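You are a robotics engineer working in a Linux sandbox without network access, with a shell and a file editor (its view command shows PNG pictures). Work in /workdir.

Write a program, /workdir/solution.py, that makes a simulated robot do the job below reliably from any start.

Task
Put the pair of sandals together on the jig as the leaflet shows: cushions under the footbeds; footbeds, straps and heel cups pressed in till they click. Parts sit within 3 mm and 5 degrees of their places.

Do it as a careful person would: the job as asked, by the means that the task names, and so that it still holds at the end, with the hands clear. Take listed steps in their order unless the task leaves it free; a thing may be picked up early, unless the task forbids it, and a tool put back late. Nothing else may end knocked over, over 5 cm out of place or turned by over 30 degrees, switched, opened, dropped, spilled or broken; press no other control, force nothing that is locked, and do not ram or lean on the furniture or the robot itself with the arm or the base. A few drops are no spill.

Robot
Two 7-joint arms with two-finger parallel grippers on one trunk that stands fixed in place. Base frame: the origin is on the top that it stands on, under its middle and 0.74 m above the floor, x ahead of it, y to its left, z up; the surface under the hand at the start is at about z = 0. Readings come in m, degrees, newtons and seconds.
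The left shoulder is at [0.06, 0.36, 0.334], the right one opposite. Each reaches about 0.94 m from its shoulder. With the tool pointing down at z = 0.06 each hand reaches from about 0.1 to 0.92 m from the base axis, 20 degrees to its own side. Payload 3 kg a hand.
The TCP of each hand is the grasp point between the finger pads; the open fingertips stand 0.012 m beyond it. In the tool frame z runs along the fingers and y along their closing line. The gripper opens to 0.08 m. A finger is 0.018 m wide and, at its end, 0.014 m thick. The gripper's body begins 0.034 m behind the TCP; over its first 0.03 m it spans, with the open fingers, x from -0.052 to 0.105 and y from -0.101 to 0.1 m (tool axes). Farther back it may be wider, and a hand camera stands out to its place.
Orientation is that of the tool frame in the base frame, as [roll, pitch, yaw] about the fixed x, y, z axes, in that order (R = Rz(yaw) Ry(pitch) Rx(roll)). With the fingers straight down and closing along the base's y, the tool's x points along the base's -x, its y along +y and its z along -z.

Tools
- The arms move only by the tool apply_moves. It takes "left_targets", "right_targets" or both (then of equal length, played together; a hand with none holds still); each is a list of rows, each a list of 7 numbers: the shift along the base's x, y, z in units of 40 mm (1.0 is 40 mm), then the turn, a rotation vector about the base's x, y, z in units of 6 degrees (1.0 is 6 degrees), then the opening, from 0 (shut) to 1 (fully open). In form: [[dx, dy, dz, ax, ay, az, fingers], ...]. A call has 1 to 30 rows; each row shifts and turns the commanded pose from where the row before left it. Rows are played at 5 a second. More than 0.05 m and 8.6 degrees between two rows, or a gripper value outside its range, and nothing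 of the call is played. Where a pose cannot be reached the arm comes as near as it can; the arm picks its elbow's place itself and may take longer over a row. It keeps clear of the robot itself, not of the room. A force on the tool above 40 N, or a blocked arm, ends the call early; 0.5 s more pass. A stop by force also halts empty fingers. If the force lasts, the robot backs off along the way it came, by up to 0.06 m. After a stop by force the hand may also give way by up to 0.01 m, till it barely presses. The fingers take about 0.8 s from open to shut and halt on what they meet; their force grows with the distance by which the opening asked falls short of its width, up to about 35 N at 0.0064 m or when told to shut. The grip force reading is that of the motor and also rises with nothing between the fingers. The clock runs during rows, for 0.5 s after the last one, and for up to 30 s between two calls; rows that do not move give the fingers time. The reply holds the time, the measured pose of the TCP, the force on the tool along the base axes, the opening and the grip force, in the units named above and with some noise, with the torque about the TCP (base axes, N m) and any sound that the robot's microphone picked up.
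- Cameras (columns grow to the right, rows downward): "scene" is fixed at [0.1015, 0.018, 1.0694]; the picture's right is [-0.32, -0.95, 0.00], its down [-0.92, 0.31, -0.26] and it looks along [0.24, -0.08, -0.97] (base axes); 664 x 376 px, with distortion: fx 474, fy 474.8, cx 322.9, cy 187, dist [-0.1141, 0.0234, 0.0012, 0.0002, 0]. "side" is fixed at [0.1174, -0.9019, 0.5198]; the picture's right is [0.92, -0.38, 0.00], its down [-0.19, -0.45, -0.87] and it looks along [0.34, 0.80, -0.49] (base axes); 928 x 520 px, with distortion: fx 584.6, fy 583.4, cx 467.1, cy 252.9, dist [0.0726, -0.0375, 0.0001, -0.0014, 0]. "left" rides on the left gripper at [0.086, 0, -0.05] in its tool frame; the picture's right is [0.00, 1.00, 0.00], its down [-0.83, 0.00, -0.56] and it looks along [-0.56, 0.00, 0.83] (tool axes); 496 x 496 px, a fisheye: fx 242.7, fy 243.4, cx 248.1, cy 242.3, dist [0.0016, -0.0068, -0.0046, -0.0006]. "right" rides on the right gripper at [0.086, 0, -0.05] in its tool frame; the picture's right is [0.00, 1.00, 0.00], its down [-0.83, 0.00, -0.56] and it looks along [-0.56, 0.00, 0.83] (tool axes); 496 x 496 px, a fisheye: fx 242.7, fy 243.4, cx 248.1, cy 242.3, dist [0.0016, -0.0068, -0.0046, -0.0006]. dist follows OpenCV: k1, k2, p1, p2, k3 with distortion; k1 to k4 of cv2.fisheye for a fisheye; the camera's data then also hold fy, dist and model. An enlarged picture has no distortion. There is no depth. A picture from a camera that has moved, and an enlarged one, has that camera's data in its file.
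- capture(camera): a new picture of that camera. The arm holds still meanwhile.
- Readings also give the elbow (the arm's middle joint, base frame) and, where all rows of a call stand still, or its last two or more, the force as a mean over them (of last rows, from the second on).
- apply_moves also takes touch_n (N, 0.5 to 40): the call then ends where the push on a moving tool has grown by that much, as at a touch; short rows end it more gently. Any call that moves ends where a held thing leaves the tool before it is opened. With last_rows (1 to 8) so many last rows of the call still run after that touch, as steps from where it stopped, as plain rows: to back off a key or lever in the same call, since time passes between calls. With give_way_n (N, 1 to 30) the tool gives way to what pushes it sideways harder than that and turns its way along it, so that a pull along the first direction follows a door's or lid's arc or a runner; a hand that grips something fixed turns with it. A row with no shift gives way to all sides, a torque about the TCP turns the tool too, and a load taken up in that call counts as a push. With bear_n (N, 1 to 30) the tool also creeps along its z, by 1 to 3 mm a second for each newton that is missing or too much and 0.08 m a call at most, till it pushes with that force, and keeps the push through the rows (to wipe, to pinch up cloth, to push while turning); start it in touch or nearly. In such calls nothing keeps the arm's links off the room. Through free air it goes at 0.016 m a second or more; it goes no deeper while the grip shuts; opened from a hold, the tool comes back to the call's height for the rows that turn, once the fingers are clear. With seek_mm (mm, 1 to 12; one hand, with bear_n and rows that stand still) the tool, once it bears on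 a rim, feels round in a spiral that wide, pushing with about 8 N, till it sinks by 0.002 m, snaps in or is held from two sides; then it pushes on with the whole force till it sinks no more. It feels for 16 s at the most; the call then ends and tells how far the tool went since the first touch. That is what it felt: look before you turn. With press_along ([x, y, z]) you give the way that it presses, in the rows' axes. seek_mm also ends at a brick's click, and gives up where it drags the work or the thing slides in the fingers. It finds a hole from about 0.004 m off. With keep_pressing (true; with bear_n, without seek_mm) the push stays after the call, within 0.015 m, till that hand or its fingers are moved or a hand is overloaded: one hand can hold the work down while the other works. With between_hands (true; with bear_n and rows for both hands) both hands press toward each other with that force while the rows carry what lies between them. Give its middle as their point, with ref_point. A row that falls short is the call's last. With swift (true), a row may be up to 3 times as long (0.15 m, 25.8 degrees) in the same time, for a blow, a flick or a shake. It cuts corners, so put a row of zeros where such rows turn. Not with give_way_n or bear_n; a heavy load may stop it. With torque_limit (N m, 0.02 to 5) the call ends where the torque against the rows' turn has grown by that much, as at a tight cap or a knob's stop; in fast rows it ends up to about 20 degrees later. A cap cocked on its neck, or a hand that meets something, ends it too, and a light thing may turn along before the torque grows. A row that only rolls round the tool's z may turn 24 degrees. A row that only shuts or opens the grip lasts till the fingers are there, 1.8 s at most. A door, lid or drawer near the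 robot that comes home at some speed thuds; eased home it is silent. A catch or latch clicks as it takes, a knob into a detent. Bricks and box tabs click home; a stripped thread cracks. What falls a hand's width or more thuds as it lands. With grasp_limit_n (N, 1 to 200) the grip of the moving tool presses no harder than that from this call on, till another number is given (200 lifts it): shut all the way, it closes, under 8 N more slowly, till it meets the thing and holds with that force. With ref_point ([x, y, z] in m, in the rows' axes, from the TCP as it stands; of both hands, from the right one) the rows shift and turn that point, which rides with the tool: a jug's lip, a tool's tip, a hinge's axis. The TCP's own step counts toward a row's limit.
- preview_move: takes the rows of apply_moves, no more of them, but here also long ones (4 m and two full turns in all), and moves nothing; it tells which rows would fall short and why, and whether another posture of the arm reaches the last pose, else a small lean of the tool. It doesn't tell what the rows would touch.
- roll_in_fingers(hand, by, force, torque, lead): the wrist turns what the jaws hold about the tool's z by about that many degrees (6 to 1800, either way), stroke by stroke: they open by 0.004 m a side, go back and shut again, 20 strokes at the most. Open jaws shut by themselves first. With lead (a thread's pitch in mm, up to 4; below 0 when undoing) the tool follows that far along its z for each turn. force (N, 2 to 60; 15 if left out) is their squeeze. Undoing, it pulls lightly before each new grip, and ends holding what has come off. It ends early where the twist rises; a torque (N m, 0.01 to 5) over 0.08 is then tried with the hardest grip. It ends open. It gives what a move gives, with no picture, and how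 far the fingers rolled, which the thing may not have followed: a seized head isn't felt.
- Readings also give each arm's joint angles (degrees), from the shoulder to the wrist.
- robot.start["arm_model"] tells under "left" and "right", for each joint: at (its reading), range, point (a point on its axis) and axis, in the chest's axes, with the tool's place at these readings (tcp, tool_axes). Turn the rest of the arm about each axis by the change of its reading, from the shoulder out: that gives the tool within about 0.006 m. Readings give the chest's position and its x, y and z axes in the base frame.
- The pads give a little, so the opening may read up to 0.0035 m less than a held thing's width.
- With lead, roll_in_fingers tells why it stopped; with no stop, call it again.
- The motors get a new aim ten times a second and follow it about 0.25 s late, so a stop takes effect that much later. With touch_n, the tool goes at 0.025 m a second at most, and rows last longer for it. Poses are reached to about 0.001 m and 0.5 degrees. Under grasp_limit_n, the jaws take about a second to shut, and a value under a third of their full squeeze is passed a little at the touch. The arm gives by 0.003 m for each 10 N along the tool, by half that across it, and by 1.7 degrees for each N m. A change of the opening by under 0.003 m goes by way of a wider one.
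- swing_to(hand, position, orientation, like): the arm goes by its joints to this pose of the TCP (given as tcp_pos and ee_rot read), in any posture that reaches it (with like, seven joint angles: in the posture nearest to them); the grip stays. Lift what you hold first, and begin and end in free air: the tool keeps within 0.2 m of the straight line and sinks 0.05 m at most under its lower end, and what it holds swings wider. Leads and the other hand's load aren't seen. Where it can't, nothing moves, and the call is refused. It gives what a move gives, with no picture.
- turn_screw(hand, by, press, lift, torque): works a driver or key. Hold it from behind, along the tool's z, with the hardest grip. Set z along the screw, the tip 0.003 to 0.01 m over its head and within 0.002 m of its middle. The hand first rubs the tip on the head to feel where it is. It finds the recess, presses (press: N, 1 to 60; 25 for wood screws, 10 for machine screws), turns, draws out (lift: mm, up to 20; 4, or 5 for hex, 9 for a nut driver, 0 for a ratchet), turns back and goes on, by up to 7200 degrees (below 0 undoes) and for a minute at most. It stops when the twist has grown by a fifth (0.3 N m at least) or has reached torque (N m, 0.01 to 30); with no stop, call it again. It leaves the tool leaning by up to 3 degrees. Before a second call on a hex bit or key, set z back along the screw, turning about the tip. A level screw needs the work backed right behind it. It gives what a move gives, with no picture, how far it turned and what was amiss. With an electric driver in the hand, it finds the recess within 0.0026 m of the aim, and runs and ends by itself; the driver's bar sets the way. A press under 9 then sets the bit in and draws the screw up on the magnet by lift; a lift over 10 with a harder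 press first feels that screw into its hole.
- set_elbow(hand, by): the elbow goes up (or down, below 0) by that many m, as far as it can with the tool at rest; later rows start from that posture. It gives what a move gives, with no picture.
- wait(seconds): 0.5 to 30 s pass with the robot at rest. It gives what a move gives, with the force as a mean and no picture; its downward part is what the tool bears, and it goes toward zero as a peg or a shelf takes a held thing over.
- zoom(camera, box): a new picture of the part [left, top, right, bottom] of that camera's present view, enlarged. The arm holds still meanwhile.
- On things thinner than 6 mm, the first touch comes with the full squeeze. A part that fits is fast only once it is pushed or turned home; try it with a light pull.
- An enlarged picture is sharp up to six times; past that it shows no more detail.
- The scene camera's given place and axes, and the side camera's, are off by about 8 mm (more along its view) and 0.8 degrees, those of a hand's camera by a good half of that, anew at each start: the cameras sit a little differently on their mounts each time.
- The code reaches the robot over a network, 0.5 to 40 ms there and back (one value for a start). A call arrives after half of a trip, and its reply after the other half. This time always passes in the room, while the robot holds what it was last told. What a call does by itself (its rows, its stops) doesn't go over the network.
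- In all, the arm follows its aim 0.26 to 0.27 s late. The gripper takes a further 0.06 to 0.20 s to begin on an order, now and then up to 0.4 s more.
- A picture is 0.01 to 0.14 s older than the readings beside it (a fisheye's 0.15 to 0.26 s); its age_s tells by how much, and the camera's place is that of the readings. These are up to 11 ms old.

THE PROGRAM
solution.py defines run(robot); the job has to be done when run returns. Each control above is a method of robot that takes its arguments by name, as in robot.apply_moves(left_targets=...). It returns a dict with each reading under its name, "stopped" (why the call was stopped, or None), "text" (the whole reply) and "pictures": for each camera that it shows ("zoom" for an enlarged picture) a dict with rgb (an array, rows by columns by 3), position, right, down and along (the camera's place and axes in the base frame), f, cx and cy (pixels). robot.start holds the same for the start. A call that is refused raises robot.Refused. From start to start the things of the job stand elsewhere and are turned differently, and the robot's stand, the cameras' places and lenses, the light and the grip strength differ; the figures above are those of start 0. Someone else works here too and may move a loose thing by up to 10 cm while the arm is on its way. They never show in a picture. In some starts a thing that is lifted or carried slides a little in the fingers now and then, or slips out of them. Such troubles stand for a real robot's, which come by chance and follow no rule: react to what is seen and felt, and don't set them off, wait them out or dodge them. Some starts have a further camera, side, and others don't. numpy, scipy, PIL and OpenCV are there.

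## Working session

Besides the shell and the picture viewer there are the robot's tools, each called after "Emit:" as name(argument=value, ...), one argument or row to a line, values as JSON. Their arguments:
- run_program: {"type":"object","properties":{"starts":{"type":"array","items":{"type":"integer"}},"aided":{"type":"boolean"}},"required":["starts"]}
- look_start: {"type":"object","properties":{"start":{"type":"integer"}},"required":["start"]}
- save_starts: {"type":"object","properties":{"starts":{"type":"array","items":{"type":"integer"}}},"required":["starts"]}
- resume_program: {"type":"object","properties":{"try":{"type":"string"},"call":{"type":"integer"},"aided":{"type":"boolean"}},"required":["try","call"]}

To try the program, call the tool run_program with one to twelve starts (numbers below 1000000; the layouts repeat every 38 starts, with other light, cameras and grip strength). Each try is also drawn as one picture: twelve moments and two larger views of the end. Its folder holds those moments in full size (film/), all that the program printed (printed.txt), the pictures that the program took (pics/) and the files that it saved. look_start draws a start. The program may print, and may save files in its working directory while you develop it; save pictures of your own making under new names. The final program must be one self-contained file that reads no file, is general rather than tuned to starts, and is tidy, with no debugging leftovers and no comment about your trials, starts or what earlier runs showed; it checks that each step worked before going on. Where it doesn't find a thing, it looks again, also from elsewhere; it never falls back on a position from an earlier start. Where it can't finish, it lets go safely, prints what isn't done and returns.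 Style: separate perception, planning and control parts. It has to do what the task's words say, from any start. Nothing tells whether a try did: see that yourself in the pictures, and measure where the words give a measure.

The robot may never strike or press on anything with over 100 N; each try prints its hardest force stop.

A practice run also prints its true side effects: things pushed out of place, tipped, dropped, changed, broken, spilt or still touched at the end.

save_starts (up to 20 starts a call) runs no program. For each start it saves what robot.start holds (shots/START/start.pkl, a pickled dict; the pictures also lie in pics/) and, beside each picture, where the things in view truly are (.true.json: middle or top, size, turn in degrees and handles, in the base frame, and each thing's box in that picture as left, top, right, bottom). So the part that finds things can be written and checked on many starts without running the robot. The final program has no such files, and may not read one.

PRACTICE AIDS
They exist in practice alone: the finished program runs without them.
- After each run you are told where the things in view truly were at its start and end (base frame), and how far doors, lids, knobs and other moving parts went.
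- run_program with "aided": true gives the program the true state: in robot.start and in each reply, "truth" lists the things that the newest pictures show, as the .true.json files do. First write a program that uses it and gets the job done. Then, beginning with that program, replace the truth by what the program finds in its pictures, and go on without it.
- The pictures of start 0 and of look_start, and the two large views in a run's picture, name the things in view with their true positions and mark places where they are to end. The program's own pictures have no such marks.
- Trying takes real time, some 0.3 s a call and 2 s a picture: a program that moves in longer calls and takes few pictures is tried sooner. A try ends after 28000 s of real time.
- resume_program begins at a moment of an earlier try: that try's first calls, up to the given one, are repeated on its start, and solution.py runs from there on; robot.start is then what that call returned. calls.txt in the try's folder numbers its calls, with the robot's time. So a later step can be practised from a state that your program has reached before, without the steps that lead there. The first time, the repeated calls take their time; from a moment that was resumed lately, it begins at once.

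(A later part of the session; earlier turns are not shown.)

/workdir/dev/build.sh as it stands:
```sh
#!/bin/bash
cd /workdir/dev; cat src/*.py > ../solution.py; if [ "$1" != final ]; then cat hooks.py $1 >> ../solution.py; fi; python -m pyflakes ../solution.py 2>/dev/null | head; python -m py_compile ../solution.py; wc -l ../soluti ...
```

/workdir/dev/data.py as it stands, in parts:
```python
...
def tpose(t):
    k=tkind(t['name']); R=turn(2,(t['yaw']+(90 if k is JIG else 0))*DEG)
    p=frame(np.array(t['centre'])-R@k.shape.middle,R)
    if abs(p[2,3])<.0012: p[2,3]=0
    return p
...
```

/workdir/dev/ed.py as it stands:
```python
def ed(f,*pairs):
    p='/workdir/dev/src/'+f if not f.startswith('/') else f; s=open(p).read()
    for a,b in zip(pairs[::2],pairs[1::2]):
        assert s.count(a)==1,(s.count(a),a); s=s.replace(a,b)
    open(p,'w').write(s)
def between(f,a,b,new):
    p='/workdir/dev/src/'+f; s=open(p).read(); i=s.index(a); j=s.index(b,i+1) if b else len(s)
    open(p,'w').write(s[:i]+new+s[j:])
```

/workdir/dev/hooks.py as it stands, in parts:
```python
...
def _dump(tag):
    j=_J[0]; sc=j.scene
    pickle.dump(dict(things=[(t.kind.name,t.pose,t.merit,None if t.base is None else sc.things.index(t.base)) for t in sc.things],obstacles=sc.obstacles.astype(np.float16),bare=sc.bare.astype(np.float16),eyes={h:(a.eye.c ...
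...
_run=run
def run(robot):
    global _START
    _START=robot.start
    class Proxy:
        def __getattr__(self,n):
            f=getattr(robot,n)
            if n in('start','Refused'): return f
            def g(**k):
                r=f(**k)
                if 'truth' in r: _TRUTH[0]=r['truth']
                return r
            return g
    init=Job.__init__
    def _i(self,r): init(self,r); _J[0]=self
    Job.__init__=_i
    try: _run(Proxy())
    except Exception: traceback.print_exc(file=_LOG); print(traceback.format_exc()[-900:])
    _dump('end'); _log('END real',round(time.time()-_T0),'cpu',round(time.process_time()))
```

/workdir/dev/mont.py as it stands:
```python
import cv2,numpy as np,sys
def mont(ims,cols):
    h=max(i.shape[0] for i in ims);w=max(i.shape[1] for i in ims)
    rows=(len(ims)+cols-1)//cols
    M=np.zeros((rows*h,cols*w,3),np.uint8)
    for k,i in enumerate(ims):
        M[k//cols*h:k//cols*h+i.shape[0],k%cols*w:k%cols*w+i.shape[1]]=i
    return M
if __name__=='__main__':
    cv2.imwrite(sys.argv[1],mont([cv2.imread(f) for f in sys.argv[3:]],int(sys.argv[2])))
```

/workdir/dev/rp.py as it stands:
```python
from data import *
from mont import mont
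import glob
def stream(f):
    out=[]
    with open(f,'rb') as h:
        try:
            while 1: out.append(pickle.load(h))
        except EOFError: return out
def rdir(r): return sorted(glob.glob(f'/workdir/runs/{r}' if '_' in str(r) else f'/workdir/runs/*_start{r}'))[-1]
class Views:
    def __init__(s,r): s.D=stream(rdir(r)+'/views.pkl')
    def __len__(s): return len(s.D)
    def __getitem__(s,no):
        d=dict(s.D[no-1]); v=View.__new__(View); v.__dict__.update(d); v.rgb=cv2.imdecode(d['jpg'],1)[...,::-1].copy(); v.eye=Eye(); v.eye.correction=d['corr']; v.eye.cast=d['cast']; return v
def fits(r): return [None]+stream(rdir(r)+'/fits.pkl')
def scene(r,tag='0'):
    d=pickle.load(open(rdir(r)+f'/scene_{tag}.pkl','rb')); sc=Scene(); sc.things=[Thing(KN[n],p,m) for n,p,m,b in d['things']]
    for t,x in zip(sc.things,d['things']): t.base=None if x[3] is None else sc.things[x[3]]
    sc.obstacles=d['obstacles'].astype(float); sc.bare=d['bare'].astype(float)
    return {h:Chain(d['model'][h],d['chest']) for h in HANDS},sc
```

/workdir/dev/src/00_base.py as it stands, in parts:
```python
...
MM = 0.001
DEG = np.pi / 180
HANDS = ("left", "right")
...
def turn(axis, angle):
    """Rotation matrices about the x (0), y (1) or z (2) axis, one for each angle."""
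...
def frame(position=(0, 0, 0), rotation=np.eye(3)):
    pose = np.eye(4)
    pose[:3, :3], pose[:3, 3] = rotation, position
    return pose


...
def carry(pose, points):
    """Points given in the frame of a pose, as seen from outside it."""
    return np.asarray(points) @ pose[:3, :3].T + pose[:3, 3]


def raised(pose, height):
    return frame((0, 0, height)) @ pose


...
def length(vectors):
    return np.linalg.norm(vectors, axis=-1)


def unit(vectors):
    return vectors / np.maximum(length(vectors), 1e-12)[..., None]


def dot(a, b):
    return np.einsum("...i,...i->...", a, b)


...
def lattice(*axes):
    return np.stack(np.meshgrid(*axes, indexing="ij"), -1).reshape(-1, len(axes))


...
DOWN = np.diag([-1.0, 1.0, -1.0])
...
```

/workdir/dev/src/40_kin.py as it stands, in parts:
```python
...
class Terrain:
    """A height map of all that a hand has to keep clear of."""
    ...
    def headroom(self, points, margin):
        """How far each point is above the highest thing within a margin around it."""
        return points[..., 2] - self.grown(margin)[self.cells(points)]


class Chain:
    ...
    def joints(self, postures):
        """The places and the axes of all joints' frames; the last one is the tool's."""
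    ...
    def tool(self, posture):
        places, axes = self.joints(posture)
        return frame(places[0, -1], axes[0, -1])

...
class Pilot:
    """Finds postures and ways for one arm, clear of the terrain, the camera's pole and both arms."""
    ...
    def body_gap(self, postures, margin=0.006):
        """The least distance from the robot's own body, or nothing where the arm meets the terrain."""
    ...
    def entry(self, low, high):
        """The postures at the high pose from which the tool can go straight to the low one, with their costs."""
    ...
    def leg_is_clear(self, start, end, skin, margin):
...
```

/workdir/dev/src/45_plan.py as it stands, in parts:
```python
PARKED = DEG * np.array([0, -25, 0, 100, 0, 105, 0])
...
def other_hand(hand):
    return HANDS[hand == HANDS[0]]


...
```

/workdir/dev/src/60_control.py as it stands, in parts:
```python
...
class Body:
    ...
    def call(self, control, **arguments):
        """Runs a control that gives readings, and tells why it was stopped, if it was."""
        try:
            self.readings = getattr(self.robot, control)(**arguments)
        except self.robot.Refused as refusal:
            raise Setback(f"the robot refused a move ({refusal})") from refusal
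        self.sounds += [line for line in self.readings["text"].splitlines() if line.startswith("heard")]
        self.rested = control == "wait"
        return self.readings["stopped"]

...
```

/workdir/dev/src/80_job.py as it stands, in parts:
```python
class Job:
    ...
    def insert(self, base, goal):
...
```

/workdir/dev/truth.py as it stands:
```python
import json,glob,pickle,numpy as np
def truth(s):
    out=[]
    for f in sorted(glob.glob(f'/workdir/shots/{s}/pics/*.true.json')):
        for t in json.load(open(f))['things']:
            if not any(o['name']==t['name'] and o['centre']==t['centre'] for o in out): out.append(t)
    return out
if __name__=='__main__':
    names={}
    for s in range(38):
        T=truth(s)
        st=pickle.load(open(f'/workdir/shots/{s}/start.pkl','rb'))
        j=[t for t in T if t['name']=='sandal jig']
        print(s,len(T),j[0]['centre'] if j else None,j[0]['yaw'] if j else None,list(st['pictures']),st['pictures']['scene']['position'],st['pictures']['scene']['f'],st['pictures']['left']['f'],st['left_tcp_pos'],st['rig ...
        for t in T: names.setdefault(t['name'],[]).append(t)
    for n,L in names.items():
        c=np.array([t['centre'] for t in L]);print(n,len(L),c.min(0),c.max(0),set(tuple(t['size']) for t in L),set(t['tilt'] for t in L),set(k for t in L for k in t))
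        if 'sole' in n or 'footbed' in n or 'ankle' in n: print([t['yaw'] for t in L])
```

```bash
cat /workdir/runs/024_start11/dev.txt | sed -E 's/([0-9]\.[0-9]{3})[0-9]+/\1/g; s/the robot refused a move//' | cut -c1-170 | head -70; wc -l /workdir/runs/024_start11/dev.txt; nproc; free -g; ps aux --sort=-%cpu | head -5
```

```text
    1.5     swing   [0.554, 0.076, 0.285] F [-0.3, 0.1, 0.1] op 0.08   [ 35.   6.  -5. 118.   1.  56.  29.]
    3.5     swing   [0.438, 0.360, 0.627] F [-1.4, 0.3, -0.5] op 0.08   [  0. -25.  -0. 100.  -0. 105.   0.]
    5.5     swing   [0.438, -0.359, 0.627] F [-0.6, 0.4, -0.3] op 0.080   [ -0. -25.   0. 100.   0. 105.  -0.]
    8.1     swing   [0.373, -0.568, 0.441] F [0.6, 0.0, -0.1] op 0.080   [ 10. -42. -29. 136. -28.  82. -78.]
   11.8     swing   [0.314, -0.108, 0.216] F [0.7, 0.7, -0.2] op 0.080   [ 111.  -58.  -70.  157.  -59.   67. -203.]
   14.4     swing   [0.440, -0.178, 0.180] F [-0.1, -0.3, 0.5] op 0.080   [ 107.  -50.  -84.  147.  -62.   60. -123.]
   17.6     swing   [0.443, -0.094, 0.312] F [-0.2, 1.0, 0.2] op 0.080   [  84.  -36.  -54.  156.   44.   15. -122.]
   23.6     swing   [0.292, -0.323, 0.152] F [-0.2, -0.4, -0.7] op 0.080   [ 42.  -7. -14. 160. 152. -27. 102.]
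   29.7     swing   [0.346, -0.369, 0.186] F [0.5, -0.2, -0.5] op 0.080   [-124.   11.  134.  151.  155.  -32. -125.]
   31.7     swing   [0.480, -0.478, 0.139] F [0.0, 0.8, -0.5] op 0.080   [-106.  -20.   99.  152.  107.   22. -130.]
   36.3     swing   [0.345, -0.477, 0.156] F [0.8, -0.1, 0.1] op 0.080   [-80. -46.  71. 167.  62.  52.  36.]
   40.7     swing   [0.347, -0.436, 0.194] F [-0.4, 0.0, 0.7] op 0.080   [  22.  -41.  -46.  170.  -40.   48. -117.]
   45.0     swing   [0.282, -0.540, 0.165] F [0.5, 1.0, -0.8] op 0.080   [ 36. -75. -80. 158. -64.  93.  38.]
   48.6     swing   [0.304, -0.621, 0.267] F [0.5, -0.2, -0.4] op 0.080   [-27. -13.  10. 157. -68.  82. -84.]
   51.8     swing   [0.306, -0.427, 0.188] F [0.8, -0.3, 0.1] op 0.080   [  46.  -86.  -74.  167.  -65.   93. -114.]
   54.9     swing   [0.355, -0.645, 0.496] F [-0.7, 0.2, 0.2] op 0.080   [-41. -51.   2. 159. -98.  32. -93.]
   56.7     swing   [0.376, -0.644, 0.266] F [-0.3, 0.3, 0.1] op 0.080   [-58. -22.  29. 160. -92.  40. -48.]
   63.3     swing   [0.365, -0.526, 0.157] F [-0.5, 0.3, -0.4] op 0.080   [-100.   13.   76.  141.  158.  -26.   -0.]
   67.0     swing   [0.584, -0.371, 0.342] F [-0.9, -0.8, 0.0] op 0.080   [  2. -15.   0. 146.  52.  13.  -8.]
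   70.0     swing   [0.359, -0.385, 0.174] F [0.4, 0.9, -0.4] op 0.080   [ 47. -10. -37. 154. 146. -25.  64.]
   75.8     swing   [0.375, -0.239, 0.217] F [0.2, 0.4, 0.5] op 0.080   [  38.  -29.  -20.  166.  -16.   41. -152.]
   78.3     swing   [0.395, -0.358, 0.331] F [-0.2, -0.6, -0.3] op 0.080   [ -26.  -51.   27.  161.   22.   56. -134.]
   81.3     swing   [0.448, -0.447, 0.338] F [-0.3, 0.7, 0.4] op 0.080   [-12. -40.   6. 167.  87.  13. -40.]
   85.5     swing   [0.402, -0.321, 0.163] F [0.8, -0.6, -0.7] op 0.080   [  66.  -39.  -71.  164.  -62.   43. -123.]
   87.1     swing   [0.35, -0.439, 0.170] F [0.6, 0.0, 0.3] op 0.080   [  58.  -60.  -78.  157.  -56.   80. -145.]
   90.4     swing   [0.292, -0.627, 0.173] F [0.6, 0.7, -0.4] op 0.080   [-27.  -0.   3. 155. -65.  72. -51.]
   93.7     swing   [0.368, -0.320, 0.171] F [-0.5, 0.0, 0.0] op 0.080   [ 58. -40. -57. 169. -63.  50. -66.]
   95.5     swing   [0.368, -0.430, 0.167] F [1.3, 0.3, -0.1] op 0.080   [ 18. -18. -17. 167. -62.  52. -91.]
   97.9     swing   [0.293, -0.481, 0.193] F [0.8, 0.2, -0.7] op 0.080   [  40.  -73.  -70.  164.  -61.   92. -159.]
  101.7     swing   [0.499, -0.337, 0.367] F [-0.4, 0.0, -0.1] op 0.080   [  31.  -39.  -28.  160. -109.   30.  -31.]
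  103.5     swing   [0.464, -0.418, 0.218] F [-0.5, -0.3, 0.1] op 0.080   [ -6. -17.   6. 162. -96.  37. -71.]
  107.4     swing   [0.408, -0.320, 0.181] F [0.2, -0.6, 0.6] op 0.080   [  73.  -67.  -80.  160.  -69.   66. -207.]
  111.4     swing   [0.476, -0.149, 0.417] F [0.4, 0.0, 0.7] op 0.080   [  8. -35.  21. 153.  43.  21. -66.]
  113.2     swing   [0.437, -0.159, 0.232] F [-0.2, 0.4, 0.3] op 0.080   [  40.  -16.  -16.  156.   41.   32. -100.]
  118.3     swing   [0.448, -0.140, 0.197] F [0.6, 0.8, 0.2] op 0.080   [-51. -32.  81. 146.  56.  49.  86.]
  120.7     swing   [0.412, -0.250, 0.130] F [-0.3, 0.0, 0.6] op 0.080   [-73. -12.  90. 151.  28.  47.  18.]
  123.6     swing   [0.369, -0.407, 0.263] F [-0.3, 0.0, 0.8] op 0.080   [-12. -34.  12. 161. -13.  60. -68.]
  128.1     swing   [0.448, -0.289, 0.197] F [-1.1, -0.9, -0.8] op 0.080   [-65.  16.  85. 136. 146. -31.  32.]
  130.6     swing   [0.595, -0.414, 0.276] F [-0.2, -0.5, 1.0] op 0.080   [-52.   8.  64. 141.  73. -29.  51.]
  132.6     swing   [0.567, -0.381, 0.159] F [-0.8, 0.0, 0.0] op 0.080   [ -7.  11.  17. 146.  64. -12.  66.]
  135.0     swing   [0.437, -0.158, 0.343] F [0.1, 0.5, -0.2] op 0.080   [ 51. -34. -26. 154.  -5.  38.  85.]
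  139.5     swing   [0.352, -0.197, 0.153] F [0.4, -0.3, -0.6] op 0.080   [ 96. -56. -82. 161. -65.  59. -76.]
  141.0     swing   [0.448, -0.308, 0.172] F [-0.5, 0.1, -0.4] op 0.080   [ 82. -53. -84. 152. -60.  56. -45.]
  144.3     swing   [0.433, -0.434, 0.180] F [0.1, -0.2, 0.6] op 0.080   [ -4.  -6.   9. 155. -60.  56. -32.]
  147.3     swing   [0.358, -0.296, 0.162] F [-0.3, 0.7, 0.0] op 0.080   [ 75. -40. -64. 165. -60.  61. -27.]
  149.4     swing   [0.347, -0.473, 0.174] F [0.0, 0.0, 0.3] op 0.080   [ 26. -11. -23. 162. -61.  69. -57.]
  153.5     swing   [0.431, -0.530, 0.195] F [-0.3, -0.4, -0.7] op 0.080   [ -89.  -31.   75.  153.   22.   38. -107.]
  154.8     swing   [0.430, -0.530, 0.134] F [0.2, 0.6, -0.6] op 0.080   [-106.  -18.   91.  156.   48.   22. -107.]
  158.4     swing   [0.47, -0.365, 0.282] F [-0.5, -0.4, 0.3] op 0.080   [ -4. -24.  20. 160. 101.  -4. -72.]
  160.7     swing   [0.405, -0.386, 0.170] F [-0.2, -0.3, -0.3] op 0.080   [ -56.  -28.   58.  162.   43.   42. -126.]
  164.9     swing   [0.435, -0.209, 0.214] F [-0.7, -0.6, -0.1] op 0.080   [  69.  -26.  -54.  158.  -31.   33. -180.]
  170.9     swing   [0.326, -0.125, 0.173] F [-0.3, -0.3, 0.4] op 0.080   [124. -64. -83. 148. -60.  83.  40.]
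  174.4     swing   [0.467, -0.274, 0.254] F [0.5, 0.0, 0.5] op 0.080   [ 26.  -8.   8. 150. -68.  72. -20.]
  175.8     swing   [0.425, -0.295, 0.143] F [0.4, -1.2, -1.5] op 0.080   [ -0.   6.  32. 152. -68.  68. -31.]
  179.9     swing   [0.267, -0.142, 0.190] F [0.1, 0.2, 0.4] op 0.080   [  -8.  -57.   66.  167.   59.   63. -174.]
  183.3     swing   [0.472, -0.174, 0.231] F [0.4, -0.1, 0.6] op 0.080   [-30. -22.  64. 154. 102.  16. -58.]
  188.2     swing   [0.448, -0.151, 0.175] F [0.9, 1.1, 0.0] op 0.080   [103. -14. -80. 150.  -3.  31. 100.]
  192.9     swing   [0.305, -0.162, 0.152] F [0.0, 0.1, 0.0] op 0.080   [ 71.   6. -16. 144. 153. -30. -73.]
  195.4     swing   [0.244, -0.517, 0.181] F [0.2, -0.4, 0.1] op 0.080   [  12.  -20.  -36.  161.  145.  -31. -116.]
  197.3     swing   [0.360, -0.587, 0.181] F [0.3, 0.0, 0.1] op 0.080   [ -18.   -8.    0.  161.   97.  -12. -133.]
  200.0     swing   [0.488, -0.433, 0.399] F [-0.3, 0.5, -0.2] op 0.080   [  25.  -43.  -42.  151.   15.   40. -127.]
  201.9     swing   [0.455, -0.443, 0.252] F [-0.6, 0.2, -0.7] op 0.080   [ -5. -19.  -7. 152.  -4.  45. -74.]
  206.3     swing   [0.231, -0.507, 0.193] F [0.2, 0.2, 0.2] op 0.080   [  -6.  -30.  -21.  168.  150.  -27. -145.]
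  210.6     swing   [0.393, -0.466, 0.195] F [0.0, 0.5, 0.0] op 0.080   [   0.  -20.  -21.  161.   -4.   42. -128.]
  213.2     swing   [0.402, -0.322, 0.127] F [0.1, 0.9, 0.5] op 0.080   [  64.   -2.  -62.  153.   13.   48. -139.]
  215.5     swing   [0.456, -0.263, 0.124] F [0.2, 0.6, 0.3] op 0.080   [  25.    2.  -14.  153.   47.   30. -138.]
  219.2     swing   [0.248, -0.151, 0.179] F [0.2, -0.2, -0.7] op 0.080   [ -6. -55.  64. 169.  57.  65. -12.]
  222.4     swing   [0.484, -0.259, 0.301] F [0.4, 0.6, -0.4] op 0.080   [-10. -29.  24. 161. -49.  18. -54.]
  224.0     swing   [0.419, -0.345, 0.133] F [-0.9, -0.2, -0.2] op 0.080   [ 13.  -5.  -8. 158. -22.  37. -92.]
  226.3     swing   [0.531, -0.303, 0.241] F [0.3, -0.3, 0.2] op 0.080   [-37. -12.  37. 150. -88.   4. -40.]
110 /workdir/runs/024_start11/dev.txt
2
               total        used        free      shared  buff/cache   available
Mem:               3           0           3           0           0           3
Swap:              0           0           0
USER       PID %CPU %MEM    VSZ   RSS TTY      STAT START   TIME COMMAND
root      2312  0.3  0.0      0     0 ?        I    14:00   2:05 [kdamond.0]
root         1  0.2  0.3  65756 13472 ?        S<Ll 13:23   1:29 /process_api --firecracker-init --addr 0.0.0.0:2024 --max-ws-buffer-size 32768 --block-local-connections --log-vsock-port 5002 --control-vsock-port 5001 --listen-vsock-port 2024 --tcp-readiness-only --auth-required
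root      4401  0.2  0.0      0     0 ?        I    23:31   0:00 [kworker/1:2-mm_percpu_wq]
```

```bash
cd /workdir/dev; tail -3 /workdir/runs/024_start11/dev.txt | cut -c1-170; grep -c REFUSED /workdir/runs/024_start11/dev.txt; ls -l --time-style=full-iso /workdir/runs/024_start11/dev.txt
cat > /tmp/a.py <<'EOF'
import sys; sys.path.insert(0,'/workdir/dev')
from rp import *
import re
ch,sc=scene('023_start11')
c=ch['right']
last=open('/workdir/runs/024_start11/dev.txt').read().strip().split('\n')[-1]
q=np.radians([float(x) for x in last.rsplit('[',1)[1].strip(' ]').split()])*c.signs
pts=lattice(np.arange(0.0,0.7,.004),np.arange(-1,1,.004),[0.09])
p=Pilot(c,Terrain(np.concatenate([pts,sc.obstacles])),ch['left'],PARKED)
print('standing still is clear:',p.leg_is_clear(q,q,Pilot.HAND_SKIN,.018), p.terrain.headroom(carry(c.tool(q),Pilot.HAND_SKIN),.018).min(), p.body_gap(q[None],.018))
EOF
timeout 100 python /tmp/a.py; cat load.py data.py | head -40
```

```text
  331.3     swing   [0.4217, -0.2869, 0.1677] F [-0.3, -0.1, -0.3] op 0.0803   [ 99. -55. -83. 148. -64.  81.  -0.]
  334.8     swing   [0.4008, -0.4203, 0.1732] F [-0.5, 0.1, -0.3] op 0.0803   [  0.  -5.  13. 157. -61.  65. -92.]
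  338.5     swing   [0.3549, -0.3437, 0.1529] F [0.3, -0.7, 0.1] op 0.0803   [-53. -48.  71. 169.  62.  54. -34.]
0
-rw-r--r-- 1 agent agent 12824 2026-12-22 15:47:39.944377002 +0000 /workdir/runs/024_start11/dev.txt
standing still is clear: False 0.04869087330129443 [0.001]
import glob,sys,types
def load(upto='99'):
    m=types.ModuleType('sol'); sys.modules['sol']=m
    for f in sorted(glob.glob('/workdir/dev/src/*.py')):
        if f.split('/')[-1][:2]<=upto: exec(compile(open(f).read(),f,'exec'),m.__dict__)
    return m
S=load()
globals().update({k:v for k,v in S.__dict__.items() if not k.startswith('__')})
import numpy as np
np.set_printoptions(precision=3,suppress=True,linewidth=200)
from load import *
from truth import truth
import pickle
KN={k.name:k for k in [JIG]+[s[0] for s in STEPS]}
def tkind(n): return KN.get(n.replace('sandal ',''))
def tpose(t):
    k=tkind(t['name']); R=turn(2,(t['yaw']+(90 if k is JIG else 0))*DEG)
    p=frame(np.array(t['centre'])-R@k.shape.middle,R)
    if abs(p[2,3])<.0012: p[2,3]=0
    return p
def dataset(s):
    L=pickle.load(open(f'/workdir/runs/018_start{s}/log.pkl','rb')); eyes={h:Eye() for h in HANDS}; V=[]
    for l in L:
        v=View(l['pic'],eyes[l['hand']],l['tool'],.08); v.tag=l['tag']; v.hand=l['hand']; v.q=l['q']; V.append(v)
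    return V,eyes,[(tkind(t['name']),tpose(t)) for t in truth(s)]
SETS=(5,11,16,25,27,36)
def overlay(v,things,others=(),up=1,text=''):
    im=cv2.resize(v.rgb[...,::-1],None,fx=up,fy=up,interpolation=cv2.INTER_CUBIC)
    for t in things:
        tr=trace_edges(v,t,[o for o in others if o is not t],max(.5*MM,1.3*v.pixel_size(t.middle)))
        met=(tr.strengths*np.exp(-.5*(tr.distances/max(.8*MM,1.3*v.pixel_size(t.middle)))**2)).max(1,initial=0)
        for u,m in zip(v.project(tr.points),met):
            x,y=np.round((u+.5)*up-.5).astype(int); im[y:y+1,x:x+1]=(0,255,0) if m>.35 else (0,0,255); 
            if up>1 or v.distortion is None: cv2.circle(im,(x,y),1,(0,255,0) if m>.35 else (0,0,255),-1)
    if text: cv2.putText(im,text,(3,14),0,.45,(0,0,0),3);cv2.putText(im,text,(3,14),0,.45,(0,255,255),1)
    return im
def err(a,b):
    s,r=difference(b,a); return np.r_[s/MM,r/DEG].round(2)
def calibrated(s):
    V,eyes,T=dataset(s); cal=pickle.load(open('/workdir/dev/cal18.pkl','rb'))
```

```bash
cd /workdir/dev; rm x_swing.py; python - <<'EOF'
from ed import *
s=open('hooks.py').read()
s=s.replace("""    try: _run(Proxy())
    except Exception:""","""    import threading,_thread
    dog=threading.Timer(2400,_thread.interrupt_main); dog.daemon=True; dog.start()
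    dog2=threading.Timer(2500,lambda:os._exit(1)); dog2.daemon=True; dog2.start()
    try: _run(Proxy())
    except (Exception,KeyboardInterrupt):""").replace("""    _dump('end');""","""    dog.cancel(); dog2.cancel()
    _dump('end');""")
open('hooks.py','w').write(s)
EOF
./build.sh
cat > /tmp/a.py <<'EOF'
import sys; sys.path.insert(0,'/workdir/dev')
from rp import *
import re
rows=[]
for f in sorted(glob.glob('/workdir/runs/02[0-3]*/dev.txt')):
    try: ch,sc=scene(f.split('/')[-2])
    except Exception: continue
    last=None; lastp=None
    for l in open(f):
        m=re.search(r'swing +\[(.*?)\] F .*op ([\d.]+).*\[([^\]]*)\]\s*$',l); r=re.search(r'REFUSED swing_to \[(.*?)\] \[(.*?)\]',l)
        if m or r:
            p=np.array(eval((m or r).group(1))); q=np.radians([float(x) for x in (m.group(3) if m else r.group(2)).split()])
            h=min(HANDS,key=lambda h:length(ch[h].tool(q*ch[h].signs)[:3,3]-p)); c=ch[h]; q=q*c.signs
            if last is not None and last[0]==h and holding:
                Q=np.linspace(last[1],q,30); pl,ax=c.joints(Q); z=ax[:,-1,:,2]; t=np.linspace(0,1,30)[:,None]
                zi=unit(z[0]*(1-t)+z[-1]*t); tilt=np.degrees(np.arccos(-z[:,2]))
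                up=ax[:,-1,2,:]; ui=unit(up[0]*(1-t)+up[-1]*t)
                rows.append((bool(r),np.degrees(np.arccos(dot(z,zi).clip(-1,1))).max(),tilt.max()-max(tilt[0],tilt[-1]),tilt.max(),tilt[0],tilt[-1],np.degrees(np.arccos((up@up[0]).clip(-1,1))).max()-np.degrees(np.arccos((up[-1]@up[0]).clip(-1,1))),np.degrees(np.arccos(dot(up,ui).clip(-1,1))).max(),np.degrees(np.arccos((up@up[0]).clip(-1,1))).max()))
            if m: last=(h,q)
        a=re.search(r'apply .* f(\d+) ',l)
        if a: holding=a.group(1)=='0'
        if 'get_bearings' in l or last is None: holding=False
R=np.array(rows); np.set_printoptions(precision=0)
print('refused');print(R[R[:,0]==1][:,1:][np.argsort(R[R[:,0]==1][:,6])][:16]); ok=R[R[:,0]==0][:,1:]; print('ok',len(ok)); print(ok[np.argsort(-ok[:,5])][:12])
EOF
timeout 100 python /tmp/a.py
```

```text
1891 ../solution.py
refused
[[ 8.  0. 31. 31.  0.  0.  7. 31.]
 [ 1.  0. 47. 47.  1.  0. 12. 46.]
 [ 1.  0. 35. 35.  1.  0.  6. 35.]
 [ 4.  0. 43. 22. 43.  0. 18. 56.]
 [ 3.  0. 34. 34.  1.  0.  4. 33.]
 [ 4.  0. 29. 14. 29.  0.  9. 18.]
 [ 1.  0. 34. 22. 34.  0.  4. 30.]
 [11.  4. 18. 14.  1.  0. 12. 14.]
 [ 3.  0. 37. 26. 37.  0. 14. 48.]
 [ 4.  0. 41. 22. 41.  0. 17. 54.]
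 [ 5.  0. 23. 23.  1.  0.  3. 23.]
 [ 9.  1. 24. 23.  0.  0. 14. 23.]
 [ 2.  0. 29. 29.  1.  0.  6. 29.]
 [12.  0. 35.  0. 35.  0. 16. 35.]
 [18.  0. 46.  0. 46.  0.  9. 46.]
 [ 8.  0. 62. 62.  1.  0. 18. 61.]]
ok 101
[[27.  0. 26. 24. 26.  8. 11. 10.]
 [ 1.  1.  1.  0.  0.  1.  1.  1.]
 [ 1.  1.  1.  0.  0.  1.  1.  1.]
 [ 1.  0. 29. 28. 28.  1.  1.  1.]
 [ 1.  0. 23. 23.  1.  1. 11. 24.]
 [ 1.  1.  1.  0.  0.  1.  1.  1.]
 [ 1.  0. 12. 12.  0.  0.  6. 13.]
 [ 3.  0.  9.  9.  0.  0.  4.  9.]
 [ 1.  0.  2.  0.  2.  0.  1.  2.]
 [ 3.  0. 22. 22.  0.  0. 10. 22.]
 [ 0.  0. 14. 14. 14.  0.  0.  1.]
 [ 0.  0.  0.  0.  0.  0.  0.  0.]]
```

```bash
cd /workdir/dev; cat >> /tmp/a.py <<'EOF'
print('---'); print('refused max-lean-change',np.sort(R[R[:,0]==1][:,-1])); print('ok',np.sort(ok[:,-1])[-25:]); print(ok[np.argsort(-ok[:,-1])][:8]); print(R[R[:,0]==1][np.argsort(R[R[:,0]==1][:,-1])][:10,1:])
EOF
timeout 100 python /tmp/a.py | sed -n '/---/,$p'
```

```text
---
refused max-lean-change [14. 14. 15. 15. 17. 18. 18. 18. 20. 20. 21. 22. 23. 23. 25. 25. 25. 25. 25. 25. 26. 26. 26. 26. 27. 29. 30. 31. 31. 33. 33. 33. 35. 35. 38. 46. 46. 47. 48. 49. 52. 54. 54. 56. 61. 85.]
ok [24. 24. 24. 25. 25. 25. 25. 25. 25. 25. 26. 26. 26. 27. 28. 28. 28. 31. 34. 36. 37. 59. 60. 62. 69.]
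[[ 1.  0. 62. 62. 59.  0.  6. 69.]
 [12.  0. 62.  0. 62.  0. 23. 62.]
 [ 5.  0. 31. 31. 30.  0. 25. 60.]
 [14.  0. 59. 59.  0.  0. 20. 59.]
 [ 7.  0. 37. 37.  0.  0.  3. 37.]
 [10.  0. 36. 36.  0.  0.  7. 36.]
 [ 5.  0. 20. 20. 14.  0. 12. 34.]
 [10.  0. 31.  0. 31.  0.  6. 31.]]
[[11.  4. 18. 14.  1.  0. 12. 14.]
 [10.  4. 17. 13.  0.  1. 13. 14.]
 [11.  4. 18. 14.  1.  0. 14. 15.]
 [ 7.  1. 16. 14.  1.  0. 11. 15.]
 [11.  4. 18. 14.  1.  3. 15. 17.]
 [ 6.  0. 18. 18.  0.  0.  8. 18.]
 [18. 17. 18.  0.  1. 17. 18. 18.]
 [ 4.  0. 29. 14. 29.  0.  9. 18.]
 [11.  4. 19. 14.  1.  6. 17. 20.]
 [21.  4. 25. 20.  0.  0. 13. 20.]]
```

```bash
cd /workdir/dev; python - <<'EOF'
s=open('/tmp/a.py').read()
a=s.index("                rows.append("); b=s.index("            if m: last")
s=s[:a]+"""                tcp=pl[:,-1]; st=tcp[0]*(1-t)+tcp[-1]*t; d=unit(tcp[-1]-tcp[0]); P=Pilot(c,Terrain(np.zeros((0,3))),ch[other_hand(h)],PARKED)
                rv=Rotation.from_matrix(ax[-1,-1]@ax[0,-1].T).as_rotvec(); dev=(Rotation.from_rotvec(t*rv).inv()*Rotation.from_matrix(ax[:,-1]@ax[0,-1].T)).magnitude().max()
                rows.append((bool(r),length(tcp-st).max()/MM,(min(tcp[0,2],tcp[-1,2])-tcp[:,2].min())/MM,tcp[:,2].min()/MM,P.body_gap(Q).min()/MM,dev/DEG,np.degrees(np.arccos(dot(up,ui).clip(-1,1))).max(),tilt.max()-max(tilt[0],tilt[-1]),*((q-last[1])/DEG),q[5]/DEG,last[1][5]/DEG))
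"""+s[b:s.index("R=np.array(rows)")]+"""R=np.array(rows); np.set_printoptions(precision=0)
no=R[R[:,0]==1][:,1:]; ok=R[R[:,0]==0][:,1:]
print('dev sink minz gap rotdev updev tiltx dq1..7 q6 q6start'); print(no[np.argsort(no[:,0])][::2]); print('ok'); print(ok[np.argsort(-ok[:,0])][:14])
"""
open('/tmp/a.py','w').write(s)
EOF
timeout 200 python /tmp/a.py
```

```text
dev sink minz gap rotdev updev tiltx dq1..7 q6 q6start
[[   9.    0.  135.  152.    1.    4.    0.  -28.   -7.   28.    2.  -48.   -7.  -19.   -8.   -1.]
 [  16.    0.   69.  176.    3.    6.    0.  -29.   15.    9.   -5.  -38.   30.  -32.   20.  -10.]
 [  23.    0.   74.  105.    7.    9.    0.   74.  -16.  -60.    4.   52.  -16.   39.   -9.    7.]
 [  27.    0.   65.  188.    6.   12.    0.   -1.   16.  -23.   -5.  -27.   37.  -59.   17.  -20.]
 [  44.    0.   69.   93.    4.    3.    0.   41.   13.   -2.  -15.   71.   30.   -7.   16.  -14.]
 [  46.    0.   70.   63.    9.   13.    4.  -34.   -2.   61.    7.  104.  -31.   56.  -24.    7.]
 [  50.    3.  103.   65.    4.    7.    0.   50.    2.  -39.   16.  -71.  -24.    9.  -25.   -1.]
 [  50.    9.   86.   23.    2.    8.    0.   79.    6.  -76.   -1.  -96.  -11.  -24.  -23.  -12.]
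 [  50.    0.   79.   60.    9.   14.    4.  -31.    0.   58.    7.  107.  -33.   54.  -25.    8.]
 [  51.    6.   99.   61.    8.   18.    0.  -42.    1.   58.    8.  112.  -12.   45.  -25.  -13.]
 [  52.    0.   82.   60.  175.   17.    4.  -27.    0.   56.    7.  110.  -32.   97.  -25.    7.]
 [  64.    0.   65.  120.   11.   10.    2.   74.   -6.  -61.    0. -106.  -31.   53.  -14.   17.]
 [  65.    0.   65.  119.    8.   14.    2.   69.   -6.  -58.    0. -109.  -31.  -13.  -14.   17.]
 [  65.    0.   65.  121.   10.   10.    2.   72.   -6.  -59.    0. -105.  -32.   31.  -15.   17.]
 [  66.    0.   96.  187.   11.    9.    0.   52.  -20.  -51.    5.  -80.  -41.   16.  -13.   28.]
 [  69.    0.   65.  119.    8.   13.    2.   65.   -6.  -53.    0. -111.  -31.  -10.  -14.   17.]
 [  82.    0.  105.   59.   17.   22.    7.  108.  -25.  -86.    6.   74.  -25.   46.  -26.   -1.]
 [  83.    0.  105.   58.   17.   21.    7.  110.  -24.  -89.    6.   81.  -24.   24.  -25.   -1.]
 [  96.    0.  108.   61.   22.   36.    4.  151.  -17. -130.    4.  108.  -18.   78.  -26.   -8.]
 [  98.    0.  105.   58.   21.   26.   11.  102.  -24.  -74.    7.  104.  -31.   34.  -25.    6.]
 [ 118.    0.  107.   58.   19.   36.    2.  -73.  -25.   69.    7. -120.  -10.  -45.  -28.  -18.]
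 [ 129.    0.  105.   56.   22.   30.    9.  -55.  -27.   59.    6. -126.  -26.   -2.  -28.   -2.]
 [ 135.    0.  106.  107.  177.   60.    0.   26.   31.    7.   11.  170.  -16.   51.  -26.  -10.]]
ok
[[133.   0. 110.  97.   6.   4.   0. -46.   7. -35.  22. -15.  -5. -28.  20.  25.]
 [128.   0. 112. 105.   3.   3.   0. -44. -29. -10. -51.   5.  43.   2. 105.  62.]
 [124.   0.  65. 121. 175.  11.   0.   1.  -3.  56.  -7. -97. -37. -72.   2.  39.]
 [121.   0.  67.  60.   7.   8.   0. -58.  56.  -3. -21.   4.  -6. -70.  38.  44.]
 [109.   0.  96. 104.  11.  23.   0. -29. -45.  47.   4. -71. -32.  15.  -4.  28.]
 [ 89.   0. 202. 133.   5.   7.   0. -44. -44. -10. -13.  30.  28.  14. 105.  77.]
 [ 77.   0.  67.  98.  18.  20.   0.  94.  33. -49.   4.  19.  29.  37.  19. -10.]
 [ 75.   0.  72.  63.   1.   0.   0.  22. -62.   2. 103.  -4. -41.  83.  22.  63.]
 [ 70.   0.  64.  81.   0.   0.   0.  56.   0.   7. -12.  -3.  11. -56.  25.  14.]
 [ 68.   0.  64.  80.   0.   0.   0.  54.   0.   8. -12.  -6.  12. -53.  26.  14.]
 [ 67.   0. 102.  80.   0.   0.   0.  58.   7.   4. -13.  -2.   7. -26.  26.  19.]
 [ 55.   0. 112. 105.   1.   0.   0.  44.   3.  23.   3.   2.   3.   6.  62.  59.]
 [ 49.   0.  63.  20.   7.   1.   1.  -6.  46. -17. -76.  19.  47.  -4.  62.  15.]
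 [ 43.   0.  98. 213.  13.  16.   0. -37. -38.  36. -10. -26.  16. -64.  44.  28.]]
```

```bash
cd /workdir/dev; cat > /tmp/b.py <<'EOF'
import sys; sys.path.insert(0,'/workdir/dev')
from rp import *
ch,sc=scene('023_start11'); c=ch['right']
for lim in (-33,3,10):
  c.limits[5,0]=lim*DEG
  P=Pilot(c,Terrain(np.zeros((0,3))),ch['left'],PARKED)
  print('q6 >',lim)
  for r in (.17,.19,.21,.23,.25,.27,.29,.31,.33,.78,.8,.82,.84,.86):
    out=[]
    for yaw in range(0,360,30):
        t=frame((.06+r,-.36,.053),turn(2,yaw*DEG)@DOWN); Q,C=P.entry(t,raised(t,.05))
        out.append((C.min(),Q[C.argmin()]) if len(C) else (99,None))
    b=min(out,key=lambda o:o[0]); print(r,' '.join(f'{o[0]:4.1f}' if o[0]<99 else '   -' for o in out),None if b[1] is None else (b[1]/DEG).round())
J=[]
for s in range(38):
    t=[t for t in truth(s) if t['name']=='jig' or 'jig' in t['name']][0]; p=tpose(t)
    heel=carry(p,MM*np.array([(-60,56,0),(-60,-56,0)]))[:,:2]
    J.append(f"{s}:({p[0,3]:.2f},{p[1,3]:.2f},{np.degrees(np.arctan2(p[1,0],p[0,0])):.0f}) R{length(heel-(.06,-.36)).round(2)} L{length(heel-(.06,.36)).round(2)}")
print('\n'.join(J))
EOF
timeout 500 python /tmp/b.py
```

```text
q6 > -33
0.17    -    -    -    -    -    -    -    -    -    -    -    - None
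0.19    -    -    -    -    -    -    -    -    -    -    -    - None
0.21  2.6  2.7  2.7  2.6  2.6  2.6  2.6  2.6  2.6  2.6  2.6  2.6 [  78.   13.  -90.  162. -143.  -22.  -47.]
0.23  2.0  2.0  2.0  2.0  2.0  2.0  2.0  2.0  2.0  2.0  2.0  2.0 [-69.  14.  80. 159. 143. -23. -44.]
0.25  2.0  2.0  2.0  2.0  2.0  2.0  2.0  2.0  2.0  2.0  2.0  2.0 [-60.  15.  70. 155. 144. -24. -47.]
0.27  2.0  2.1  2.1  2.0  2.0  2.0  2.0  2.0  2.0  2.0  2.0  2.0 [-52.  16.  62. 151. 146. -26. -50.]
0.29  2.2  2.2  2.2  2.2  2.2  2.2  2.1  2.2  2.2  2.2  2.2  2.2 [  44.   17.  -52.  146. -149.  -26.  -35.]
0.31  1.6  1.6  1.6  1.6  1.6  1.7  1.7  1.9  1.8  1.7  1.6  1.6 [-39. -10.  47. 171.  25.  17. -47.]
0.33  0.9  0.9  0.9  0.9  0.9  1.0  1.0  1.5  1.4  1.0  1.0  0.9 [  4.  -5.  -5. 169.  -1.  16. -59.]
0.78  0.4  0.4  0.4  0.4  0.4  0.4  0.5  1.0  1.0  0.5  0.4  0.4 [ -1.  60.   3.  58.  -3.  62. -59.]
0.8  0.5  0.5  0.5  0.5  0.5  0.5  0.6  1.3  1.3  0.6  0.5  0.5 [ -1.  69.   3.  43.  -3.  69. -59.]
0.82    -    -    -    -    -    -    -    -    -    -    -    - None
0.84    -    -    -    -    -    -    -    -    -    -    -    - None
0.86    -    -    -    -    -    -    -    -    -    -    -    - None
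q6 > 3
0.17    -    -    -    -    -    -    -    -    -    -    -    - None
0.19    -    -    -    -    -    -    -    -    -    -    -    - None
0.21    -    -    -    -    -    -    -    -    -    -    -    - None
0.23    -    -    -    -    -    -    -    -    -    -    -    - None
0.25    -    -    -    -    -    -    -    -    -    -    -    - None
0.27    -    -    -    -    -    -    -    -    -    -    -    - None
0.29    -    -    -    -    -    -    -    -    -    -    -    - None
0.31  2.1  2.1  2.1  2.2  2.2  2.3  2.3  2.4  2.2  2.2  2.2  2.1 [-60. -17.  74. 169.  47.  23. -32.]
0.33  1.6  1.5  1.5  1.5  1.5  1.6  1.6  1.7  1.7  1.6  1.6  1.6 [-112.   14.  101.  166.  -41.   21.  -32.]
0.78  0.4  0.4  0.4  0.4  0.4  0.4  0.5  1.0  1.0  0.5  0.4  0.4 [ -1.  60.   3.  58.  -3.  62. -59.]
0.8  0.5  0.5  0.5  0.5  0.5  0.5  0.6  1.3  1.3  0.6  0.5  0.5 [ -1.  69.   3.  43.  -3.  69. -59.]
0.82    -    -    -    -    -    -    -    -    -    -    -    - None
0.84    -    -    -    -    -    -    -    -    -    -    -    - None
0.86    -    -    -    -    -    -    -    -    -    -    -    - None
q6 > 10
0.17    -    -    -    -    -    -    -    -    -    -    -    - None
0.19    -    -    -    -    -    -    -    -    -    -    -    - None
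0.21    -    -    -    -    -    -    -    -    -    -    -    - None
0.23    -    -    -    -    -    -    -    -    -    -    -    - None
0.25    -    -    -    -    -    -    -    -    -    -    -    - None
0.27    -    -    -    -    -    -    -    -    -    -    -    - None
0.29    -    -    -    -    -    -    -    -    -    -    -    - None
0.31  2.4  2.4  2.4  2.4  2.4  2.4  2.4  2.5  2.5  2.4  2.4  2.4 [ 120.   17. -106.  169.   47.   23.  -32.]
0.33  1.7  1.7  1.7  1.7  1.7  1.7  1.8  1.8  1.8  1.7  1.7  1.7 [ 112.   15. -100.  166.   42.   22.  -59.]
0.78  0.4  0.4  0.4  0.4  0.4  0.5  0.5  1.1  1.1  0.5  0.5  0.4 [ -1.  60.   3.  58.  -3.  62. -59.]
0.8  0.5  0.5  0.5  0.5  0.5  0.5  0.6  1.3  1.3  0.6  0.5  0.5 [ -1.  69.   3.  43.  -3.  69. -59.]
0.82    -    -    -    -    -    -    -    -    -    -    -    - None
0.84    -    -    -    -    -    -    -    -    -    -    -    - None
0.86    -    -    -    -    -    -    -    -    -    -    -    - None
0:(0.34,-0.09,0) R[0.39 0.3 ] L[0.45 0.55]
1:(0.34,-0.39,0) R[0.22 0.23] L[0.73 0.83]
2:(0.28,-0.19,0) R[0.28 0.2 ] L[0.52 0.63]
3:(0.34,0.01,0) R[0.48 0.38] L[0.36 0.46]
4:(0.28,-0.19,0) R[0.28 0.2 ] L[0.52 0.63]
5:(0.34,-0.49,0) R[0.23 0.28] L[0.82 0.93]
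6:(0.34,-0.19,0) R[0.31 0.24] L[0.54 0.64]
7:(0.34,-0.14,0) R[0.35 0.27] L[0.49 0.6 ]
8:(0.34,0.01,0) R[0.48 0.38] L[0.36 0.46]
9:(0.34,-0.29,0) R[0.25 0.22] L[0.63 0.74]
10:(0.34,-0.14,0) R[0.35 0.27] L[0.49 0.6 ]
11:(0.34,-0.14,0) R[0.35 0.27] L[0.49 0.6 ]
12:(0.34,0.01,0) R[0.48 0.38] L[0.36 0.46]
13:(0.34,-0.09,0) R[0.39 0.3 ] L[0.45 0.55]
14:(0.34,-0.39,0) R[0.22 0.23] L[0.73 0.83]
15:(0.34,0.01,0) R[0.48 0.38] L[0.36 0.46]
16:(0.34,-0.19,0) R[0.31 0.24] L[0.54 0.64]
17:(0.34,0.01,0) R[0.48 0.38] L[0.36 0.46]
18:(0.27,-0.23,1) R[0.24 0.17] L[0.55 0.66]
19:(0.34,-0.39,0) R[0.22 0.23] L[0.73 0.83]
20:(0.34,-0.39,0) R[0.22 0.23] L[0.73 0.83]
21:(0.34,-0.29,0) R[0.25 0.22] L[0.63 0.74]
22:(0.34,-0.04,0) R[0.43 0.34] L[0.41 0.5 ]
23:(0.34,-0.14,0) R[0.35 0.27] L[0.49 0.6 ]
24:(0.34,0.01,0) R[0.48 0.38] L[0.36 0.46]
25:(0.28,-0.24,0) R[0.24 0.18] L[0.57 0.68]
26:(0.34,-0.19,0) R[0.31 0.24] L[0.54 0.64]
27:(0.34,0.01,0) R[0.48 0.38] L[0.36 0.46]
28:(0.34,-0.29,0) R[0.25 0.22] L[0.63 0.74]
29:(0.34,-0.04,0) R[0.43 0.34] L[0.41 0.5 ]
30:(0.28,-0.04,0) R[0.41 0.31] L[0.38 0.48]
31:(0.34,-0.19,0) R[0.31 0.24] L[0.54 0.64]
32:(0.34,0.01,0) R[0.48 0.38] L[0.36 0.46]
33:(0.34,-0.49,0) R[0.23 0.28] L[0.82 0.93]
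34:(0.34,0.01,0) R[0.48 0.38] L[0.36 0.46]
35:(0.34,-0.19,0) R[0.31 0.24] L[0.54 0.64]
36:(0.27,-0.39,89) R[0.18 0.28] L[0.82 0.85]
37:(0.34,-0.29,0) R[0.25 0.22] L[0.63 0.74]
```

```bash
cd /workdir/runs/023_start1; awk '$1>=329 && $1<=362' dev.txt | sed -E 's/([0-9]\.[0-9]{3})[0-9]+/\1/g; s/the robot refused a move//' | cut -c1-140; grep -nE " 33[0-9]\.[0-9]" calls.txt | cut -c1-140; grep -E "REFUSED|refus" calls.txt | head -3 | cut -c1-400; tail -2 dev.txt | cut -c1-100
```

```text
  329.3     apply 3x [  0.5  -0.7 -30. ] f42  [0.355, -0.762, 0.035] F [-0.7, -0.6, 0.4] op 0.042   
  330.4   #42 track heel cushion e0.84 c0.96 s1.00 d [-0.5  0.   0.1  0.   0.   0. ] TRUE-err [-0.1 -0.5 -0.1] yaw 0.0 tilt 0.0/0 
  331.8     apply 4x [ -1.2  -0.4 -18.9] f42 {'touch_n': 6} [0.352, -0.762, 0.017] F [0.4, 0.8, -0.6] op 0.042   
  332.6     apply 1x [ 1.2  0.1 -0.8] f42  [0.354, -0.762, 0.017] F [-0.5, 0.0, -0.9] op 0.042   
  333.3     apply 1x [-0.5 -0.4 -1.1] f42  [0.353, -0.763, 0.015] F [-1.0, 0.5, -0.1] op 0.042   
  334.1     apply 1x [0.2 0.5 1.4] f42  [0.353, -0.761, 0.017] F [-0.7, -0.4, 0.4] op 0.042   
  334.9     apply 1x [ 0.2 -0.6 -0.9] f42  [0.353, -0.763, 0.017] F [0.3, -0.4, -0.1] op 0.042   
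  335.6     apply 1x [ 0.4  0.5 -0.7] f42  [0.354, -0.762, 0.014] F [-0.2, -0.1, 0.2] op 0.042   
  336.4     apply 1x [-0.2 -0.5  1.7] f42  [0.353, -0.763, 0.016] F [0.1, -0.4, 0.6] op 0.042   
  337.1     apply 1x [ 0.4  0.6 -0.5] f42  [0.354, -0.761, 0.016] F [-0.2, 0.5, -0.8] op 0.042   
  338.3     apply 1x [0. 0. 0.] f0  [0.354, -0.761, 0.016] F [0.0, 0.3, 0.6] op 0.026   
  339.5     apply 3x [ 0.  0. 50.] f0  [0.354, -0.761, 0.066] F [0.7, -0.8, -0.2] op 0.026   
  340.5   #43 measure_load heel cushion e0.90 c0.81 s0.85 d [ 0.4 -0.4  0.7  0.   0.7 -0. ] TRUE-err [ 0.3 -0.2  0. ] yaw 0.0 tilt 0.7/0 
  340.5 insert 
  343.2     swing   [0.497, -0.664, 0.164] F [0.2, -0.2, 0.2] op 0.025   [ -6.  13. -37. 140. -73.  -1. -44.]
  343.2     REFUSED swing_to [0.285, -0.445, 0.106] [  44.   15.  -76.  156. -144.  -25.  -35.]  (it found no way there; nothing moved)
  347.5     swing   [0.491, -0.650, 0.144] F [-0.9, 0.2, -0.4] op 0.025   [-44.  14.  17. 148.  33. -13.   7.]
  347.5     REFUSED swing_to [0.285, -0.445, 0.106] [-86.  15.  75. 156. 145. -25.  52.]  (it found no way there; nothing moved)
  349.9     swing   [0.550, -0.599, 0.236] F [0.0, 0.8, 0.5] op 0.025   [-58.   5.  28. 151. -13. -18.  -2.]
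  349.9     REFUSED swing_to [0.285, -0.445, 0.106] [-131.  -20.   97.  158. -133.  -28.  -47.]  (it found no way there; nothing moved)
  351.8     swing   [0.516, -0.644, 0.270] F [0.2, 0.3, -0.4] op 0.025   [-50.  -0.  26. 152.  26. -20.  12.]
  351.8     REFUSED swing_to [0.285, -0.445, 0.106] [  93.  -16. -103.  156.  142.  -26.   55.]  (it found no way there; nothing moved)
  351.8 SETBACK in insert : there is no way to a pose
  351.8 put_aside 
  351.8 set_down 
  351.8     REFUSED swing_to [0.359, -0.689, 0.067] [-51.  16.   3. 147.  -1.  17. -47.]  (it found no way there; nothing moved)
  353.2     swing   [0.501, -0.658, 0.210] F [1.2, 1.7, -1.7] op 0.025   [-57.   4.  24. 151.   8. -10.   6.]
  353.2     REFUSED swing_to [0.359, -0.689, 0.067] [-86.  19.  33. 146. -30.  20. -26.]  (it found no way there; nothing moved)
  354.4     swing   [0.468, -0.671, 0.161] F [-0.1, -0.5, 0.7] op 0.025   [-46.   8.  10. 150.  14.  -3. -13.]
  356.9     swing   [0.359, -0.689, 0.066] F [-0.3, 0.4, -0.4] op 0.025   [-16.  18. -27. 146.  27.  19. -67.]
  357.9   #44 measure_load heel cushion e0.90 c0.83 s0.74 d [-0.1  0.1 -0.3  0.  -0.   0. ] TRUE-err [-1.  -0.7  0.4] yaw -0.0 tilt 0.0/1 
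  359.5     apply 4x [ -0.    0.  -41.9] f0  [0.36, -0.688, 0.025] F [-0.1, -0.4, -0.6] op 0.025   
  360.5   #45 measure_load heel cushion e0.89 c0.91 s0.74 d [ 0.1  0.2  0.1 -0.   0.4 -0. ] TRUE-err [-0.7 -0.6  1.2] yaw -0.0 tilt 0.4/1 
318:318 330.4 s wait
319:319 330.4 s zoom
320:320 331.8 s apply_moves
321:321 332.6 s apply_moves
322:322 333.3 s apply_moves
323:323 334.1 s apply_moves
324:324 334.9 s apply_moves
325:325 335.6 s apply_moves
326:326 336.4 s apply_moves
327:327 337.1 s apply_moves
328:328 338.3 s apply_moves
329:329 339.5 s apply_moves
  595.7     swing   [0.4381, -0.3597, 0.6277] F [0.7, 0.1, 0.9] op 0.0424   [  0. -25.  -0. 100.  -0
  595.7 END real 556 cpu 73
```

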